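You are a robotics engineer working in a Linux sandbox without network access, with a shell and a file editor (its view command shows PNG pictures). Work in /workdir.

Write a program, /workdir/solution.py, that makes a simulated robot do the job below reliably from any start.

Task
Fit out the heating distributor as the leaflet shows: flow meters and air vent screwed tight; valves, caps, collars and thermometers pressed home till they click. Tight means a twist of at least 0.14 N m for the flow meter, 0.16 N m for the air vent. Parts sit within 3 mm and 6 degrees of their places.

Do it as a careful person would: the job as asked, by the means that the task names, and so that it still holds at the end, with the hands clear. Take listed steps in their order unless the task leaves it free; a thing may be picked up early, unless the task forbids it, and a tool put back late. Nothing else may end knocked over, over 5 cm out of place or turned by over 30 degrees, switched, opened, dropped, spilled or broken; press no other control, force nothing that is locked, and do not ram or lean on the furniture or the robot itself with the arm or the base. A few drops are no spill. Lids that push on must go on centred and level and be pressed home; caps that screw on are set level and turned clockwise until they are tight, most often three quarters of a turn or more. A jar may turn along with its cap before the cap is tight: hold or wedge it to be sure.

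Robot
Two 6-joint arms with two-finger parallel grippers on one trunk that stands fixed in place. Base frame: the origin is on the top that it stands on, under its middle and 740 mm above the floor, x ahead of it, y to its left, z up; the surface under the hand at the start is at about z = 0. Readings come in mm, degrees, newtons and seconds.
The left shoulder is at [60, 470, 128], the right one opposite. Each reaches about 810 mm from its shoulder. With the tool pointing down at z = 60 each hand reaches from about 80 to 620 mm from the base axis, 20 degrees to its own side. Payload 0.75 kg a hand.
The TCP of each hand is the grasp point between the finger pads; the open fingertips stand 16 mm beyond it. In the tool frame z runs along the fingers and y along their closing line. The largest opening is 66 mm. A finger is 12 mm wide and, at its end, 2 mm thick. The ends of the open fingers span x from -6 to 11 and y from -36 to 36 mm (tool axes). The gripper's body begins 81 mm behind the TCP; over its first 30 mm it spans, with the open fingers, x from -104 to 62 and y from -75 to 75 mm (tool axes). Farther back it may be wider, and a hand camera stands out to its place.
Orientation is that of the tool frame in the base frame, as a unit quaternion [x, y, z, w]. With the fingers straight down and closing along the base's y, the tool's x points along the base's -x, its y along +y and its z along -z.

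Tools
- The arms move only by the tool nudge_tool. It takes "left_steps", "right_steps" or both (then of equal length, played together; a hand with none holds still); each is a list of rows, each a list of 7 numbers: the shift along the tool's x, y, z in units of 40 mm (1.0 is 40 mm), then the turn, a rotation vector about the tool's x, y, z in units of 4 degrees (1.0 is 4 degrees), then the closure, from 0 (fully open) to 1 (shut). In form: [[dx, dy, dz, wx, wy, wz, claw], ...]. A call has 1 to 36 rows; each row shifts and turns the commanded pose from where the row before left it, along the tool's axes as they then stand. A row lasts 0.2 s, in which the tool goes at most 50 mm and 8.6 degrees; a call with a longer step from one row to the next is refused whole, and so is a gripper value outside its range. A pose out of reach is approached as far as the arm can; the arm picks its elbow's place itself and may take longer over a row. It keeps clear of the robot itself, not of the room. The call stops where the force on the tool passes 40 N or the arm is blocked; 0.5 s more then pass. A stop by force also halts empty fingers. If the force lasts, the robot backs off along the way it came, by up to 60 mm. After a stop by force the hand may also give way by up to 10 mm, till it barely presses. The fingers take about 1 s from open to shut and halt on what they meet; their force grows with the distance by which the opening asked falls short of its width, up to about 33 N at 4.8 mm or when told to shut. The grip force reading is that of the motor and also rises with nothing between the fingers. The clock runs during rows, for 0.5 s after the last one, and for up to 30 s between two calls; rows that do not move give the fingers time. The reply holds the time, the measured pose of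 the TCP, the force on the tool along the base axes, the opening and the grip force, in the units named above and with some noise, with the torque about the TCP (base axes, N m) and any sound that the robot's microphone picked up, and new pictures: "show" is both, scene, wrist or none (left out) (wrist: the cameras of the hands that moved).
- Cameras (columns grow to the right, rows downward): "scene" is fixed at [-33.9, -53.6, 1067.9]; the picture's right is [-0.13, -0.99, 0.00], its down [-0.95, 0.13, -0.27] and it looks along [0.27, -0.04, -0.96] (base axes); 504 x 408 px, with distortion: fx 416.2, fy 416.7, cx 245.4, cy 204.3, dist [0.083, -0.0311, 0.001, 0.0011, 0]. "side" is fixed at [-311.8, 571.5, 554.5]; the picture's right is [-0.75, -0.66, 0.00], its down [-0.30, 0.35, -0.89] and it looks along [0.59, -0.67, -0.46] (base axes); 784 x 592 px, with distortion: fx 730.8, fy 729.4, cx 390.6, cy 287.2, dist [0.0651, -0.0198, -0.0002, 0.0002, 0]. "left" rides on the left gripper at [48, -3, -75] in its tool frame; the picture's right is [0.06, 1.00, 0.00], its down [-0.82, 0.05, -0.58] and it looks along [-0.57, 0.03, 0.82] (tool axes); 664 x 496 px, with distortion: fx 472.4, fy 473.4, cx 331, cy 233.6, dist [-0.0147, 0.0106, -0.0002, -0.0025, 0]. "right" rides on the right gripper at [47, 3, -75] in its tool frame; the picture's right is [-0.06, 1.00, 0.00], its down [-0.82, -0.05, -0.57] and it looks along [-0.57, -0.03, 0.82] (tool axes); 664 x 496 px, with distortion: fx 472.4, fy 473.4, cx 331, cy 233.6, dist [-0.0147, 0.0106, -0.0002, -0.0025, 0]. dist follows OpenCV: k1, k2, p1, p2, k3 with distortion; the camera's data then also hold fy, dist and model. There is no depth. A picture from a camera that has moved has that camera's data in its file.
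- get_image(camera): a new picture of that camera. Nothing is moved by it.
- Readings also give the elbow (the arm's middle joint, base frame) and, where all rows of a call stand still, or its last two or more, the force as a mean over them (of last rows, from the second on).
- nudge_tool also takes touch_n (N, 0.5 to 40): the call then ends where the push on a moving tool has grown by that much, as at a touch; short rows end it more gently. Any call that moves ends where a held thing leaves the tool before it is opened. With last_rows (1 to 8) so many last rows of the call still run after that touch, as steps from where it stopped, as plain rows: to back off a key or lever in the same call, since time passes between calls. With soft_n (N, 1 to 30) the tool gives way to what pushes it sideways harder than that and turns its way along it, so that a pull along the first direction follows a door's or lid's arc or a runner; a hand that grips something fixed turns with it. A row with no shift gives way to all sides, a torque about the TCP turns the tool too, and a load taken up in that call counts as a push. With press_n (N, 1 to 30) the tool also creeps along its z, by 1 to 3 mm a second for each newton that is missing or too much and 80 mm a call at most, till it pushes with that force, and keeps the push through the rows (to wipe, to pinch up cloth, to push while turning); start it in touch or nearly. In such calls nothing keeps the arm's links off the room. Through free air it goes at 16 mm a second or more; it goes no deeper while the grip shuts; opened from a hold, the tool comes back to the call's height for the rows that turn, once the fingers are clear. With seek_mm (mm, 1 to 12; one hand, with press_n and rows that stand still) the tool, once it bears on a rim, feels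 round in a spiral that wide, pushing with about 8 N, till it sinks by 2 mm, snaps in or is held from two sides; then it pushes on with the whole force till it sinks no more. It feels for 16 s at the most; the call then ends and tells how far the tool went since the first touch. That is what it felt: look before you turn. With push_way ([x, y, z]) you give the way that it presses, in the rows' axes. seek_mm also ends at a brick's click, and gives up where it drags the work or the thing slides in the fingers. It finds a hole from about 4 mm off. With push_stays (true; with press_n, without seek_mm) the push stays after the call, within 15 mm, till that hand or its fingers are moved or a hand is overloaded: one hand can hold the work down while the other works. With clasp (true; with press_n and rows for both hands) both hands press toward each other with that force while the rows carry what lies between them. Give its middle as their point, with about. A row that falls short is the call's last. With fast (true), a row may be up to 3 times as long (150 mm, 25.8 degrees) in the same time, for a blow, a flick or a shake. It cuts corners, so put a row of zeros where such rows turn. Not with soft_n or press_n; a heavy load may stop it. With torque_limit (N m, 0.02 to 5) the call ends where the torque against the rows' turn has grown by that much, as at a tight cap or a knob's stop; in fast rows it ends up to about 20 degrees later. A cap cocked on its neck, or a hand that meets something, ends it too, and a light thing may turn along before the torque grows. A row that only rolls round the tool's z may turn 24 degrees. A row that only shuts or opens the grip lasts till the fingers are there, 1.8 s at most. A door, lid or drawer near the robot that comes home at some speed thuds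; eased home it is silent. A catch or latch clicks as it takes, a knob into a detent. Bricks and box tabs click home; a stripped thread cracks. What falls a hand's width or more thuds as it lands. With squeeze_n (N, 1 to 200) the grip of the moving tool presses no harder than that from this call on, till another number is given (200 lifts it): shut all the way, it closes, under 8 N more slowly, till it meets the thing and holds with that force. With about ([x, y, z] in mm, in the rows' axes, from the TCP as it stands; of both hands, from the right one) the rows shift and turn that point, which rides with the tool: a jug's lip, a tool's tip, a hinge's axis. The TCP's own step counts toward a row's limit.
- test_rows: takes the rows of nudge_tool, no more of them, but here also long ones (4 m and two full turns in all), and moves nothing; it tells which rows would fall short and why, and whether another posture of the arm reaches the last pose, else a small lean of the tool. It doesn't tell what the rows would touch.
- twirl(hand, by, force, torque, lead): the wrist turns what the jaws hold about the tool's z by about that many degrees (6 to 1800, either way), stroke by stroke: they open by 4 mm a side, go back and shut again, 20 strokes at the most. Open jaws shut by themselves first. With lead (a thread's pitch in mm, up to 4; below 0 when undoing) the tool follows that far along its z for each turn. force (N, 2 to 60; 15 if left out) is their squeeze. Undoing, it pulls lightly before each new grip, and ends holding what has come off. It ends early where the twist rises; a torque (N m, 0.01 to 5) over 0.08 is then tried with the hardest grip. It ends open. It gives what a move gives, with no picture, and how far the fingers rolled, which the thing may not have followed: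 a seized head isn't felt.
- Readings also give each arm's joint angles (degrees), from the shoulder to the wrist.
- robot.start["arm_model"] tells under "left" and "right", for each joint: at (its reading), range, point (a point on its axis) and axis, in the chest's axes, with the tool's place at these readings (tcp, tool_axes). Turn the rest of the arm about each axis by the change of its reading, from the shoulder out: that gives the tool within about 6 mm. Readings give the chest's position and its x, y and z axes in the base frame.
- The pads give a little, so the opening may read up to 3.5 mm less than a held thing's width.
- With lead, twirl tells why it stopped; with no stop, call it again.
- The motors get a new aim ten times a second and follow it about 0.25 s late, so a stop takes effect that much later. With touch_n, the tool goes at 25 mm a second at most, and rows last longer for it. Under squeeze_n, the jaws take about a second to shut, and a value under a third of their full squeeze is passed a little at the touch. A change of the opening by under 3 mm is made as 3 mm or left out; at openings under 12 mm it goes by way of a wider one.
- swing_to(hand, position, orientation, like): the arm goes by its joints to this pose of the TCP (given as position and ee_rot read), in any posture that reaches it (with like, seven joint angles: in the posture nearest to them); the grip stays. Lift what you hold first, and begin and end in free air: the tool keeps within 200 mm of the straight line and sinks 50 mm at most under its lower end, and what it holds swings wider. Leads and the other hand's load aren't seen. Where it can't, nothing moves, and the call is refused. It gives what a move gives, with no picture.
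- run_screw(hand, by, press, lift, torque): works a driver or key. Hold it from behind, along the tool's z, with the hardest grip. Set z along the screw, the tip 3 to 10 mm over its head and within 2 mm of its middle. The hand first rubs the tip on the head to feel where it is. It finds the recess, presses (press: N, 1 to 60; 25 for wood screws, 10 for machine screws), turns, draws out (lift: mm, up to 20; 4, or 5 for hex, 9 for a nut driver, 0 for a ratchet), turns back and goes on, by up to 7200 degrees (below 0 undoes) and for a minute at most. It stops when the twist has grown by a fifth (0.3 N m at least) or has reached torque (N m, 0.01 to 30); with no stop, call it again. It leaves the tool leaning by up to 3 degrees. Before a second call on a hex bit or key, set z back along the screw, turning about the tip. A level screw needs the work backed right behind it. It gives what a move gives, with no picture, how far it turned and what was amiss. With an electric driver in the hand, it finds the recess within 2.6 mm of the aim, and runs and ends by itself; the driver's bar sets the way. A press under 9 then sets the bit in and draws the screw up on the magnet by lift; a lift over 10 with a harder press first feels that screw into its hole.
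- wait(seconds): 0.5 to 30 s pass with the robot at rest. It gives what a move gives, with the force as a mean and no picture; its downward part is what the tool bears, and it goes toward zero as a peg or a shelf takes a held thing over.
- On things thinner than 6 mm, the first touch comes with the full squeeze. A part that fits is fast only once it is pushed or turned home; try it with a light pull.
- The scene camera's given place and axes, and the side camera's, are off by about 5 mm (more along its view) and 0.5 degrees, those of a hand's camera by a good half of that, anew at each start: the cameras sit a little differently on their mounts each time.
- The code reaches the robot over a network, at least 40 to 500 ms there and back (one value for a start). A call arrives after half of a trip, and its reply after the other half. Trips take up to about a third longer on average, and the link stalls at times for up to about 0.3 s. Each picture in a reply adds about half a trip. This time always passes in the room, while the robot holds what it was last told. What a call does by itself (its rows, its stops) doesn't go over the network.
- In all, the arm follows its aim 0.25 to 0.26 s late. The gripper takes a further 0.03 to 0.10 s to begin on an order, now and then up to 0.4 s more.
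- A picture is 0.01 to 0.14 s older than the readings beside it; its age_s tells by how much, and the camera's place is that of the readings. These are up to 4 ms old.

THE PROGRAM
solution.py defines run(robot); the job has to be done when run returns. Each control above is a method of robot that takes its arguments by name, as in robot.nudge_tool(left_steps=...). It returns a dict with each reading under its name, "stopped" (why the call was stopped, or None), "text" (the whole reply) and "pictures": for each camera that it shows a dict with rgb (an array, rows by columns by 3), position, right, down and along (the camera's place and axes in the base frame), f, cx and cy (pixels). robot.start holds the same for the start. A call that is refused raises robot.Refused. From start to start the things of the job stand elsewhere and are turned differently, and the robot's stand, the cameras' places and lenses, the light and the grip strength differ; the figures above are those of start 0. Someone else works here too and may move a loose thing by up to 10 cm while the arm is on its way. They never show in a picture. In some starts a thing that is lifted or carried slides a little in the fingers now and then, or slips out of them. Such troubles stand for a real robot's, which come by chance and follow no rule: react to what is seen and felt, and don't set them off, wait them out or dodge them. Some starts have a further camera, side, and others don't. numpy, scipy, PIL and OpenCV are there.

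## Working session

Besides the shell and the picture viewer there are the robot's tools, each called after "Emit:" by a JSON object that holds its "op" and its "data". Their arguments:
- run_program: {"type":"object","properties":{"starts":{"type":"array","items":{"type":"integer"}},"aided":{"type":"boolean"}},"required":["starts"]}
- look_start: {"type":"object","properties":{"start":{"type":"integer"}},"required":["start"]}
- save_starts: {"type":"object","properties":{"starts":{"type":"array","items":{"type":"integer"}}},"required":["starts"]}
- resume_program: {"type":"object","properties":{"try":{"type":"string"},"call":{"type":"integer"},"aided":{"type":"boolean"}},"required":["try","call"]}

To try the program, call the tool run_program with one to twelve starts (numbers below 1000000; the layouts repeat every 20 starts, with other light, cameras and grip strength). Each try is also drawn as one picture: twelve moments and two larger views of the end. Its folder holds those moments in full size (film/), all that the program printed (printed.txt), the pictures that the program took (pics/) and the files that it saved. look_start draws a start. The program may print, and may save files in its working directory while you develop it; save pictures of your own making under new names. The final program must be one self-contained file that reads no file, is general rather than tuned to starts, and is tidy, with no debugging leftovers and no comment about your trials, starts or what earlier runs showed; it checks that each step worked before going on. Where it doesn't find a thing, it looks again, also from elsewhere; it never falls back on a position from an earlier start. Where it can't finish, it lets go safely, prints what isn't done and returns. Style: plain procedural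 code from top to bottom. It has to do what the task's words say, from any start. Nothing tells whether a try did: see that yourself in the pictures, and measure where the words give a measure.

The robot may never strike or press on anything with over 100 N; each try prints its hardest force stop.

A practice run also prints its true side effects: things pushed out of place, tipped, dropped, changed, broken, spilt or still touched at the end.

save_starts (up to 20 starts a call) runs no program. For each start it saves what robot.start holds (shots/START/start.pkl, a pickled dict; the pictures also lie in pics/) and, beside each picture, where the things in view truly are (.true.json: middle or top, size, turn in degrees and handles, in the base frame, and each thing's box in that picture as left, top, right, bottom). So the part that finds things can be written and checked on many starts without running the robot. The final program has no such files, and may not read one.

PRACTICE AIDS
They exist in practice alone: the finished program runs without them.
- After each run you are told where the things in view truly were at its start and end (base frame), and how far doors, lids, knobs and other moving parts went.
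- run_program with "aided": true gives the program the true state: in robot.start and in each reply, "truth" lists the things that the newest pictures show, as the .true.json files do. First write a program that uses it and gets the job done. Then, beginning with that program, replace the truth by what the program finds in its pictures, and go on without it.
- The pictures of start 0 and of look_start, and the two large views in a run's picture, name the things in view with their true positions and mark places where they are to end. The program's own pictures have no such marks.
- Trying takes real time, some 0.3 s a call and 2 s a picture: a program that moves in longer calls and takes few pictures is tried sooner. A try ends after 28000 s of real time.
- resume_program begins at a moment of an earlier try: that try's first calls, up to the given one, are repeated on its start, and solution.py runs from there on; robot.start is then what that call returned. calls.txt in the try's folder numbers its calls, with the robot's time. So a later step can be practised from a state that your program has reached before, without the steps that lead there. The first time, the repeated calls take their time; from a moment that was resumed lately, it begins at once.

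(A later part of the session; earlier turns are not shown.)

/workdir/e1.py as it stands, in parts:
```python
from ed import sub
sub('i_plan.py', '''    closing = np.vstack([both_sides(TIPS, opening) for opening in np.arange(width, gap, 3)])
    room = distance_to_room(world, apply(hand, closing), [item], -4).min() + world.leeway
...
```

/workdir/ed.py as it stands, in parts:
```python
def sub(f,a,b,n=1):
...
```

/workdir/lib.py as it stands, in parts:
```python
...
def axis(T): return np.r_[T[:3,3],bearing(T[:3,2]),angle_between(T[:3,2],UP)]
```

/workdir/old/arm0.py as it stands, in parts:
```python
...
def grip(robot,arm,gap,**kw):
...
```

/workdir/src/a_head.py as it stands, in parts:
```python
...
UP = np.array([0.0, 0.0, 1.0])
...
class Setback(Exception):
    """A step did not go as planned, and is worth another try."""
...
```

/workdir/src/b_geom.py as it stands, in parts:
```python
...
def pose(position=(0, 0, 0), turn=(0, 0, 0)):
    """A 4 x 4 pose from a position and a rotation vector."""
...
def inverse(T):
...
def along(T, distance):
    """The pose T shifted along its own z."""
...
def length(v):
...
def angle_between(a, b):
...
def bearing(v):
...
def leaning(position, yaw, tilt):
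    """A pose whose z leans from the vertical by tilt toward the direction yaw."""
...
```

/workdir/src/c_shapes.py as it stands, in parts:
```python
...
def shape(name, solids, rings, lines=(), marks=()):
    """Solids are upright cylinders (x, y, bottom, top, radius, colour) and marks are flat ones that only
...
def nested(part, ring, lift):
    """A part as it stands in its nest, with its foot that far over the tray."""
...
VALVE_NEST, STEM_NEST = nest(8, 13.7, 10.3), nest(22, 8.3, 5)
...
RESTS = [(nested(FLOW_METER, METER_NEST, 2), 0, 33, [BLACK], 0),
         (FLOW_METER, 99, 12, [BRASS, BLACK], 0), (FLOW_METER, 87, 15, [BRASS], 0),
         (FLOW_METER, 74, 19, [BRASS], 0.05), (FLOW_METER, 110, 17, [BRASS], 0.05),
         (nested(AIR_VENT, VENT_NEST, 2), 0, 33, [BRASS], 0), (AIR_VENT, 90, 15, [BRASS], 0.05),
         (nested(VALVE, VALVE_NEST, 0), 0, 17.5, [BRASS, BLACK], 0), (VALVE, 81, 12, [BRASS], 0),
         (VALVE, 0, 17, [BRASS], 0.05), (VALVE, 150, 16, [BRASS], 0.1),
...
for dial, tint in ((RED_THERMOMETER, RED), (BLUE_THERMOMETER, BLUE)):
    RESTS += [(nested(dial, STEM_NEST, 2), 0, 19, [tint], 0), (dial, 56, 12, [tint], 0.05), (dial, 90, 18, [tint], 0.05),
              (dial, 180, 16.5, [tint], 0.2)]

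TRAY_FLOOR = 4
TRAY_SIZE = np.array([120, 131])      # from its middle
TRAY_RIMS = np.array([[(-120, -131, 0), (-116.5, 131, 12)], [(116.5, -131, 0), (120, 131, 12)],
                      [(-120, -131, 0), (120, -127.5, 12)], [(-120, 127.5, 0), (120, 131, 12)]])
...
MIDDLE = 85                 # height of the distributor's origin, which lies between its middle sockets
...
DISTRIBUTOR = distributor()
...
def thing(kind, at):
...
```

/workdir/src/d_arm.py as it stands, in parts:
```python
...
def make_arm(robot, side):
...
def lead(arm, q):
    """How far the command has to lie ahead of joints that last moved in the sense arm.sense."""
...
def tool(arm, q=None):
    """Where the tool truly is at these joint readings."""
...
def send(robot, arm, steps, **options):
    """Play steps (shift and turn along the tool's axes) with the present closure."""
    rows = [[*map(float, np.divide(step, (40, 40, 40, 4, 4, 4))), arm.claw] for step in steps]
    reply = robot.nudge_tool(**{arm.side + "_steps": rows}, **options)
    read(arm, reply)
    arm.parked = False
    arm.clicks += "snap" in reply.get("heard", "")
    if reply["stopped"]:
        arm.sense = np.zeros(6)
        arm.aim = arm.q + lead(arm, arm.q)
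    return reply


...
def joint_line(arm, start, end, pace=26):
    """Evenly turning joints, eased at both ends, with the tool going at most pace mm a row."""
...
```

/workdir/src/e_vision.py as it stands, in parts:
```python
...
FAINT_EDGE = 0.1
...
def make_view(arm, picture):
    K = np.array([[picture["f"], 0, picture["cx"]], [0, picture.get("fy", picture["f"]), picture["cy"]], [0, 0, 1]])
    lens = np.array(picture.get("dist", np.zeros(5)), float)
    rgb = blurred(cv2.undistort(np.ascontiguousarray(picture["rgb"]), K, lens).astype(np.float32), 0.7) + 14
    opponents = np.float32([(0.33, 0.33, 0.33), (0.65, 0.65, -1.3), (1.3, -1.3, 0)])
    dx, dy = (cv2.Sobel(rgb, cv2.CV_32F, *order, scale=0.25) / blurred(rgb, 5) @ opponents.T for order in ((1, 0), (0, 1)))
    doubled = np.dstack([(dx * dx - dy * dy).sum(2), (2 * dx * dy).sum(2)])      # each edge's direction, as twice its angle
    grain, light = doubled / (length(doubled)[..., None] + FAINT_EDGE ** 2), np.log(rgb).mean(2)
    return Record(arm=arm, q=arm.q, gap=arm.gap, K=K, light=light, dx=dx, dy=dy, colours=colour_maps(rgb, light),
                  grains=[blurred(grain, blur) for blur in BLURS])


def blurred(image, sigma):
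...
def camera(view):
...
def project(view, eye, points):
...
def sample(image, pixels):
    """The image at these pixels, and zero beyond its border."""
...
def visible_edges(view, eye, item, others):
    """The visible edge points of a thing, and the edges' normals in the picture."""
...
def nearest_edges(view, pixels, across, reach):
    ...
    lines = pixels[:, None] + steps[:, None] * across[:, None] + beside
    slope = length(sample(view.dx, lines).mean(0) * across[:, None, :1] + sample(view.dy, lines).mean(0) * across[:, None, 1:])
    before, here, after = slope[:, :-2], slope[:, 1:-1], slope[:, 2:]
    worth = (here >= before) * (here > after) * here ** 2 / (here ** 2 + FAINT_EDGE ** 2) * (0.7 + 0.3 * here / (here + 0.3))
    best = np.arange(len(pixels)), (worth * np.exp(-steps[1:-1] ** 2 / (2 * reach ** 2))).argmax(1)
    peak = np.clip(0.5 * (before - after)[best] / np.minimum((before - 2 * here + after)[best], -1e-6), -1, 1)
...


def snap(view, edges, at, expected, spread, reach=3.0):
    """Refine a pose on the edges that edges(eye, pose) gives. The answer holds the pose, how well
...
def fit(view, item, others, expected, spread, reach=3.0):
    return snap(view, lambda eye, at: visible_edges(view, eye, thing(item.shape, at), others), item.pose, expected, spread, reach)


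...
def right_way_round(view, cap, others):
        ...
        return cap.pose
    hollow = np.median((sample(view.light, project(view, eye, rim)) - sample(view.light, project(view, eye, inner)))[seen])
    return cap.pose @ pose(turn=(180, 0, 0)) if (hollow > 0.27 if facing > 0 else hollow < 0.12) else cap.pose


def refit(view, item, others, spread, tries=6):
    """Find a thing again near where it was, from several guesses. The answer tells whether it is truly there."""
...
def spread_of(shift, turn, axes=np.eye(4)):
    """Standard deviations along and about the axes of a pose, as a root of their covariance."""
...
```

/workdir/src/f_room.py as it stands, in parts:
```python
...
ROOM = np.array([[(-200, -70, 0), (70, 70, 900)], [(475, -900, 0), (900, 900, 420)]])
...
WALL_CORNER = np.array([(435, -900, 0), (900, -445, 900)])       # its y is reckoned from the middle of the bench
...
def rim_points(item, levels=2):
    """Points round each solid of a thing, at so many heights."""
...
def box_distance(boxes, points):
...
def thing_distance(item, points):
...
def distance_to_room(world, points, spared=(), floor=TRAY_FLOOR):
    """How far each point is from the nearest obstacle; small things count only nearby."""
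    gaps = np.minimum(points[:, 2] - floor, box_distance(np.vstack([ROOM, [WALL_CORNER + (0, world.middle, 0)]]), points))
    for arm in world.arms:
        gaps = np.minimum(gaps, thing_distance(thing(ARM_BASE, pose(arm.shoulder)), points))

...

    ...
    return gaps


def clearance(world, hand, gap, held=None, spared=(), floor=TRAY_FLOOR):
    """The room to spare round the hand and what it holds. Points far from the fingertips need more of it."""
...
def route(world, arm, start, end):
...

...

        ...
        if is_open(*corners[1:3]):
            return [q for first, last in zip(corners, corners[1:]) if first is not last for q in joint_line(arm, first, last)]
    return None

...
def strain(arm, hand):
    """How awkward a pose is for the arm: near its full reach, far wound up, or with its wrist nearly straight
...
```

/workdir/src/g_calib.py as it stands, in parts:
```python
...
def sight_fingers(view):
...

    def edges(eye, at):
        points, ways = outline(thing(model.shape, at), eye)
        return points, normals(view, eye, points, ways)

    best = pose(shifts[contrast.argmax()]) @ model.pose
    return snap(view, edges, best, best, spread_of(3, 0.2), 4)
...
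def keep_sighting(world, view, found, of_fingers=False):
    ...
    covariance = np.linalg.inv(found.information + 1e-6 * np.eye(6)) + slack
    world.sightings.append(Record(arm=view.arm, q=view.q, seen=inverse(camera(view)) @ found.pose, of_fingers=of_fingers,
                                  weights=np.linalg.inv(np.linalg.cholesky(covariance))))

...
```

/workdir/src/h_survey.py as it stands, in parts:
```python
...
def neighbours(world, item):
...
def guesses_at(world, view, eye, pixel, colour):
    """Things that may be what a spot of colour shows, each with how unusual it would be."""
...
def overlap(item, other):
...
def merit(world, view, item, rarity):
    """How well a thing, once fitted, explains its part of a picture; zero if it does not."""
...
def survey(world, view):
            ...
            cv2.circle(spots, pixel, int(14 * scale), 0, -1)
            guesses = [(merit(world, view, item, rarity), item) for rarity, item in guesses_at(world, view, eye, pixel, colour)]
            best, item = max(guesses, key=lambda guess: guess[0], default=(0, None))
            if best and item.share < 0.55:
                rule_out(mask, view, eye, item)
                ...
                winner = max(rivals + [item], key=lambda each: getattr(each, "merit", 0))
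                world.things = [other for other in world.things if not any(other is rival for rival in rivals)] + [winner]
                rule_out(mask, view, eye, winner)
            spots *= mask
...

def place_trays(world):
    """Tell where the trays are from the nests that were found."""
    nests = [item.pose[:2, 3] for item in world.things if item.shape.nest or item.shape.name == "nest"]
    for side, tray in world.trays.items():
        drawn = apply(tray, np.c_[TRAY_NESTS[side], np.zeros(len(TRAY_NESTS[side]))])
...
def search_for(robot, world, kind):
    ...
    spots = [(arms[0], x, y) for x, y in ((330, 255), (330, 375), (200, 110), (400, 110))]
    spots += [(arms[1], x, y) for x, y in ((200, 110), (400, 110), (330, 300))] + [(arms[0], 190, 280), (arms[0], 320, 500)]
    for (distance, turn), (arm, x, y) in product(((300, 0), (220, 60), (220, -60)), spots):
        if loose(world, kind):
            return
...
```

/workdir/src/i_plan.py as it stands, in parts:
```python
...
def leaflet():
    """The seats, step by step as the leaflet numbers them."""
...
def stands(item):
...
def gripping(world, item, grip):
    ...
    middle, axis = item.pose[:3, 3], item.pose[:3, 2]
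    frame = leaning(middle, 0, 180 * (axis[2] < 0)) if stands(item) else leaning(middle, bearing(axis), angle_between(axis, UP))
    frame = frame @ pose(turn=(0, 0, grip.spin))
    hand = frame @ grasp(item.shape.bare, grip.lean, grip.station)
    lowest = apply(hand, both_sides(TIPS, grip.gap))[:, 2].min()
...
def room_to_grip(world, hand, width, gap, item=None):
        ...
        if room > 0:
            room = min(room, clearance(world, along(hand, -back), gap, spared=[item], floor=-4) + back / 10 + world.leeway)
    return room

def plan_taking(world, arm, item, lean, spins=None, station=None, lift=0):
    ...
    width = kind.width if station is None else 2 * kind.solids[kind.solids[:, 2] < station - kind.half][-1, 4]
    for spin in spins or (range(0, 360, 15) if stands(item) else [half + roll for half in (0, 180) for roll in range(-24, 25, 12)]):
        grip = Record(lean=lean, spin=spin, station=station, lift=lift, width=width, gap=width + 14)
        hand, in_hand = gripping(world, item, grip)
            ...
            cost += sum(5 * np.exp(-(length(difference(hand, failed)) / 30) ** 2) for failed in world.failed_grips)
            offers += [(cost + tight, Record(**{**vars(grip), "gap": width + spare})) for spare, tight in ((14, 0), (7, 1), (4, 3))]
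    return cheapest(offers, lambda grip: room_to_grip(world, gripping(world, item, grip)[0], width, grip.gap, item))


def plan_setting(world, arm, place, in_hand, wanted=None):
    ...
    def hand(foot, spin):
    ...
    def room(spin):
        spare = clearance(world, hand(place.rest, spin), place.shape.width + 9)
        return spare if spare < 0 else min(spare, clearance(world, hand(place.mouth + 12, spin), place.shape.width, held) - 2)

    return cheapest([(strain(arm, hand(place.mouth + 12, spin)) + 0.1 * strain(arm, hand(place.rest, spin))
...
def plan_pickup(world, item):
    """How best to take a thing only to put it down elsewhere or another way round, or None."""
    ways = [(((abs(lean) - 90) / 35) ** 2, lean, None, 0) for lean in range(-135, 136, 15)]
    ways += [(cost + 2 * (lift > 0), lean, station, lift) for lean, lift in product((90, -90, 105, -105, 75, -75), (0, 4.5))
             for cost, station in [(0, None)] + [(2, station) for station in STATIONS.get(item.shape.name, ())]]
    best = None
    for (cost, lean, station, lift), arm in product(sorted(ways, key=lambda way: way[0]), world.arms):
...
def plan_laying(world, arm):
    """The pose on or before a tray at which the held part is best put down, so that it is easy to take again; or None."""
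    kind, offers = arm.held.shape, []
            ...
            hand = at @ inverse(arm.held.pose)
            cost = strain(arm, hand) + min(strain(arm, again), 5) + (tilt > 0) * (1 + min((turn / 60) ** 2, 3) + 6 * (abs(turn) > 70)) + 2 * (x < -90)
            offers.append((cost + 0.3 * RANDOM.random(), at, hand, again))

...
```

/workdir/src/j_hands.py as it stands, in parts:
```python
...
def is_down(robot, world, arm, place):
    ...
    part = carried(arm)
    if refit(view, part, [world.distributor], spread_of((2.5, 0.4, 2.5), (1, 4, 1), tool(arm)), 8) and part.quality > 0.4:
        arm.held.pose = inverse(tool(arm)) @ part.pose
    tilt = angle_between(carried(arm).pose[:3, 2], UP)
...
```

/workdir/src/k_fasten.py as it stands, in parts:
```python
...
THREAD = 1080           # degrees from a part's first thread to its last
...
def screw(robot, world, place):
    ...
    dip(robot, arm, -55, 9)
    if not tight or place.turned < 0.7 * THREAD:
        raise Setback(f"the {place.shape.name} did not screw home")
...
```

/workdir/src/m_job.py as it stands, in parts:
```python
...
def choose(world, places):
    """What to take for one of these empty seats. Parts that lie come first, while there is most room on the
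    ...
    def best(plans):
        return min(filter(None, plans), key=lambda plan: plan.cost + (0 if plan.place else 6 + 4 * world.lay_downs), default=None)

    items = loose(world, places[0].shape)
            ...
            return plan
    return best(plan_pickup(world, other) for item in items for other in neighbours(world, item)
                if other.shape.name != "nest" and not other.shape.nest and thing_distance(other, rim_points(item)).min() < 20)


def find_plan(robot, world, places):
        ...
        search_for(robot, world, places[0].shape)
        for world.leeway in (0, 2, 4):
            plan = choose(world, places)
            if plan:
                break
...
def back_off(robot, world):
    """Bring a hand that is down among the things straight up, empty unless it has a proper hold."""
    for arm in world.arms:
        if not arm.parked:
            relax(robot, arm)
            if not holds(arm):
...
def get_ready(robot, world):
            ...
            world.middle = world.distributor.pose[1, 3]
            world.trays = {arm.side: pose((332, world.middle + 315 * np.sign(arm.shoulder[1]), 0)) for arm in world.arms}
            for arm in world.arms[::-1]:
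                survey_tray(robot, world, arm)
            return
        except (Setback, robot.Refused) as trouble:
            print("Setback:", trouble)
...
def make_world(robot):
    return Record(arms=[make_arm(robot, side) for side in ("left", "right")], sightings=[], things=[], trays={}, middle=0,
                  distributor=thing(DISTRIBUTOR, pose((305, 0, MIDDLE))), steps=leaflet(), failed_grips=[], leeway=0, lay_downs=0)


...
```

```bash
cd /workdir; cat > /tmp/e.py <<'E'
from ed import sub
sub('c_shapes.py','''    RESTS += [(nested(dial, STEM_NEST, 2), 0, 19, [tint], 0), (dial, 56, 12, [tint], 0.05), (dial, 90, 18, [tint], 0.05),
              (dial, 180, 16.5, [tint], 0.2)]''','''    RESTS += [(nested(dial, STEM_NEST, 2), 0, 19, [tint], 0), (dial, 56, 12, [tint], 0.05),
              (dial, 90, 18, [tint], 0.05), (dial, 180, 16.5, [tint], 0.2)]''')
sub('e_vision.py','''    dx, dy = (cv2.Sobel(rgb, cv2.CV_32F, *order, scale=0.25) / blurred(rgb, 5) @ opponents.T for order in ((1, 0), (0, 1)))
    doubled = np.dstack([(dx * dx - dy * dy).sum(2), (2 * dx * dy).sum(2)])      # each edge's direction, as twice its angle
''','''    dx, dy = (cv2.Sobel(rgb, cv2.CV_32F, *order, scale=0.25) / blurred(rgb, 5) @ opponents.T
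              for order in ((1, 0), (0, 1)))
    doubled = np.dstack([(dx * dx - dy * dy).sum(2), (2 * dx * dy).sum(2)])      # each edge at twice its angle
''')
sub('e_vision.py','''    slope = length(sample(view.dx, lines).mean(0) * across[:, None, :1] + sample(view.dy, lines).mean(0) * across[:, None, 1:])
''','''    dx, dy = sample(view.dx, lines).mean(0), sample(view.dy, lines).mean(0)
    slope = length(dx * across[:, None, :1] + dy * across[:, None, 1:])
''')
sub('e_vision.py','''    worth = (here >= before) * (here > after) * here ** 2 / (here ** 2 + FAINT_EDGE ** 2) * (0.7 + 0.3 * here / (here + 0.3))
''','''    strength = here ** 2 / (here ** 2 + FAINT_EDGE ** 2) * (0.7 + 0.3 * here / (here + 0.3))
    worth = (here >= before) * (here > after) * strength
''')
sub('e_vision.py','''    return snap(view, lambda eye, at: visible_edges(view, eye, thing(item.shape, at), others), item.pose, expected, spread, reach)
''','''    def edges(eye, at):
        return visible_edges(view, eye, thing(item.shape, at), others)

    return snap(view, edges, item.pose, expected, spread, reach)
''')
sub('e_vision.py','''    hollow = np.median((sample(view.light, project(view, eye, rim)) - sample(view.light, project(view, eye, inner)))[seen])
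''','''    on_rim, within = (sample(view.light, project(view, eye, points[seen])) for points in (rim, inner))
    hollow = np.median(on_rim - within)
''')
sub('f_room.py','''    gaps = np.minimum(points[:, 2] - floor, box_distance(np.vstack([ROOM, [WALL_CORNER + (0, world.middle, 0)]]), points))
''','''    boxes = np.vstack([ROOM, [WALL_CORNER + (0, world.middle, 0)]])
    gaps = np.minimum(points[:, 2] - floor, box_distance(boxes, points))
''')
sub('f_room.py','''            return [q for first, last in zip(corners, corners[1:]) if first is not last for q in joint_line(arm, first, last)]
''','''            legs = [(first, last) for first, last in zip(corners, corners[1:]) if first is not last]
            return [q for first, last in legs for q in joint_line(arm, first, last)]
''')
sub('g_calib.py','''    world.sightings.append(Record(arm=view.arm, q=view.q, seen=inverse(camera(view)) @ found.pose, of_fingers=of_fingers,
                                  weights=np.linalg.inv(np.linalg.cholesky(covariance))))''','''    world.sightings.append(Record(arm=view.arm, q=view.q, seen=inverse(camera(view)) @ found.pose,
                                  of_fingers=of_fingers, weights=np.linalg.inv(np.linalg.cholesky(covariance))))''')
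sub('h_survey.py','''            guesses = [(merit(world, view, item, rarity), item) for rarity, item in guesses_at(world, view, eye, pixel, colour)]
''','''            guesses = [(merit(world, view, item, rarity), item)
                       for rarity, item in guesses_at(world, view, eye, pixel, colour)]
''')
sub('h_survey.py','''                world.things = [other for other in world.things if not any(other is rival for rival in rivals)] + [winner]
''','''                world.things = [other for other in world.things if not overlap(item, other)] + [winner]
''')
sub('h_survey.py','''    spots += [(arms[1], x, y) for x, y in ((200, 110), (400, 110), (330, 300))] + [(arms[0], 190, 280), (arms[0], 320, 500)]
''','''    spots += [(arms[1], x, y) for x, y in ((200, 110), (400, 110), (330, 300))]
    spots += [(arms[0], x, y) for x, y in ((190, 280), (320, 500))]
''')
sub('i_plan.py','''    frame = leaning(middle, 0, 180 * (axis[2] < 0)) if stands(item) else leaning(middle, bearing(axis), angle_between(axis, UP))
    frame = frame @ pose(turn=(0, 0, grip.spin))
''','''    yaw, tilt = (0, 180 * (axis[2] < 0)) if stands(item) else (bearing(axis), angle_between(axis, UP))
    frame = leaning(middle, yaw, tilt) @ pose(turn=(0, 0, grip.spin))
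''')
sub('i_plan.py','''            room = min(room, clearance(world, along(hand, -back), gap, spared=[item], floor=-4) + back / 10 + world.leeway)
''','''            coming = clearance(world, along(hand, -back), gap, spared=[item], floor=-4)
            room = min(room, coming + back / 10 + world.leeway)
''')
sub('i_plan.py','''    for spin in spins or (range(0, 360, 15) if stands(item) else [half + roll for half in (0, 180) for roll in range(-24, 25, 12)]):
''','''    from_above = [half + roll for half in (0, 180) for roll in range(-24, 25, 12)]
    for spin in spins or (range(0, 360, 15) if stands(item) else from_above):
''')
sub('i_plan.py','''            offers += [(cost + tight, Record(**{**vars(grip), "gap": width + spare})) for spare, tight in ((14, 0), (7, 1), (4, 3))]
''','''            offers += [(cost + tight, Record(**{**vars(grip), "gap": width + spare}))
                       for spare, tight in ((14, 0), (7, 1), (4, 3))]
''')
sub('i_plan.py','''        return spare if spare < 0 else min(spare, clearance(world, hand(place.mouth + 12, spin), place.shape.width, held) - 2)
''','''        if spare < 0:
            return spare
        return min(spare, clearance(world, hand(place.mouth + 12, spin), place.shape.width, held) - 2)
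''')
sub('i_plan.py','''    ways += [(cost + 2 * (lift > 0), lean, station, lift) for lean, lift in product((90, -90, 105, -105, 75, -75), (0, 4.5))
''','''    ways += [(cost + 2 * (lift > 0), lean, station, lift)
             for lean, lift in product((90, -90, 105, -105, 75, -75), (0, 4.5))
''')
sub('i_plan.py','''    """The pose on or before a tray at which the held part is best put down, so that it is easy to take again; or None."""''','''    """Where on or before a tray the held part is best put down, so that it is easy to take again; or None."""''')
sub('i_plan.py','''            cost = strain(arm, hand) + min(strain(arm, again), 5) + (tilt > 0) * (1 + min((turn / 60) ** 2, 3) + 6 * (abs(turn) > 70)) + 2 * (x < -90)
''','''            askew = (tilt > 0) * (1 + min((turn / 60) ** 2, 3) + 6 * (abs(turn) > 70))
            cost = strain(arm, hand) + min(strain(arm, again), 5) + askew + 2 * (x < -90)
''')
sub('j_hands.py','''    if refit(view, part, [world.distributor], spread_of((2.5, 0.4, 2.5), (1, 4, 1), tool(arm)), 8) and part.quality > 0.4:
''','''    shows = refit(view, part, [world.distributor], spread_of((2.5, 0.4, 2.5), (1, 4, 1), tool(arm)), 8)
    if shows and part.quality > 0.4:
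''')
sub('m_job.py','''        return min(filter(None, plans), key=lambda plan: plan.cost + (0 if plan.place else 6 + 4 * world.lay_downs), default=None)
''','''        detour = 6 + 4 * world.lay_downs
        return min(filter(None, plans), key=lambda plan: plan.cost + (0 if plan.place else detour), default=None)
''')
sub('m_job.py','''    return best(plan_pickup(world, other) for item in items for other in neighbours(world, item)
                if other.shape.name != "nest" and not other.shape.nest and thing_distance(other, rim_points(item)).min() < 20)
''','''    return best(plan_pickup(world, other) for item in items for other in neighbours(world, item)
                if not is_fixed(other) and thing_distance(other, rim_points(item)).min() < 20)
''')
sub('h_survey.py','''def place_trays(world):
    """Tell where the trays are from the nests that were found."""
    nests = [item.pose[:2, 3] for item in world.things if item.shape.nest or item.shape.name == "nest"]
''','''def is_fixed(item):
    """Whether a thing is a nest or stands in one."""
    return item.shape.name == "nest" or item.shape.nest is not None


def place_trays(world):
    """Tell where the trays are from the nests that were found."""
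    nests = [item.pose[:2, 3] for item in world.things if is_fixed(item)]
''')
sub('m_job.py','''            world.trays = {arm.side: pose((332, world.middle + 315 * np.sign(arm.shoulder[1]), 0)) for arm in world.arms}
''','''            for arm in world.arms:
                world.trays[arm.side] = pose((TRAY_AHEAD, world.middle + TRAY_ASIDE * np.sign(arm.shoulder[1]), 0))
''')
sub('c_shapes.py','''TRAY_FLOOR = 4
''','''TRAY_FLOOR = 4
TRAY_AHEAD, TRAY_ASIDE = 332, 315     # where to look for a tray first: ahead of the robot, aside of the distributor
''')
sub('m_job.py','''    return Record(arms=[make_arm(robot, side) for side in ("left", "right")], sightings=[], things=[], trays={}, middle=0,
                  distributor=thing(DISTRIBUTOR, pose((305, 0, MIDDLE))), steps=leaflet(), failed_grips=[], leeway=0, lay_downs=0)
''','''    return Record(arms=[make_arm(robot, side) for side in ("left", "right")], steps=leaflet(),
                  distributor=thing(DISTRIBUTOR, pose((305, 0, MIDDLE))),       # where to look for it first
                  sightings=[], things=[], trays={}, middle=0, failed_grips=[], leeway=0, lay_downs=0)
''')
sub('m_job.py','''        for world.leeway in (0, 2, 4):
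            plan = choose(world, places)
''','''        for leeway in (0, 2, 4):
            world.leeway = leeway
            plan = choose(world, places)
''')
sub('m_job.py','except (Setback, robot.Refused) as trouble:','except Setback as trouble:',0)
sub('d_arm.py','''    reply = robot.nudge_tool(**{arm.side + "_steps": rows}, **options)
''','''    try:
        reply = robot.nudge_tool(**{arm.side + "_steps": rows}, **options)
    except robot.Refused as refusal:
        arm.aim = arm.q + lead(arm, arm.q)
        raise Setback(f"a move was refused: {refusal}") from None
''')
sub('k_fasten.py','place.turned < 0.7 * THREAD','place.turned < 0.9 * THREAD')
E
PYTHONPATH=. python3 /tmp/e.py && ./build.sh h2.py && awk 'length>120{print FILENAME":"FNR": "length}' src/*.py; OMP_NUM_THREADS=1 python3 t12.py 0 14; cat t33.py | head -30
```

```text
0 23 RELAY flow  2.0 -105 st 46 lift 0 gap 14  | flow /L 2.6 r -45 | RELAY flow  4.0 90 st None lift 0 gap 14  | flow /L 3.0 r -45 | valve/L 3.7 l 55 | RELAY valve 0.4 90 st None lift 0 gap 14  | valve/L 1.9 l -35
14 23 RELAY flow  0.0 90 st None lift 0 gap 14  | flow /L 2.7 r -45 | RELAY valve 4.5 90 st 7 lift 0 gap 7  | valve/L 1.4 l 35 | RELAY cap 3.1 -30 st None lift 0 gap 14  | valve/L 5.2 l -45
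# t33.py name run:call ... -> crops round the true thing of that name nearest the picture's middle
from lib import *
ims=[];cache={}
for a in sys.argv[2:]:
    run,c=a.split(':');shots,mk=cache.setdefault(run,None) or load(run);cache[run]=(shots,mk)
    w,v=mk(int(c));sc=2;im=cv2.resize(view_bgr(v),None,fx=sc,fy=sc,interpolation=cv2.INTER_CUBIC)
    T=[t for t in v.truth if sys.argv[1] in t['name']];t=max(T,key=lambda t:(t['tilt']>20,-length(project(v,camera(v),np.array(t['centre'],float))-(330,250))))
    im=crop(v,im,np.array(t['centre'],float)+(2,1,1),sc,85,85).copy();cv2.putText(im,f'{a[9:]} t{t["tilt"]}',(4,16),0,.55,(0,255,0),1);ims.append(cv2.resize(im,(300,300)))
while len(ims)%4: ims.append(0*ims[0])
cv2.imwrite('v/a.png',np.vstack([np.hstack(ims[i:i+4]) for i in range(0,len(ims),4)]))
```

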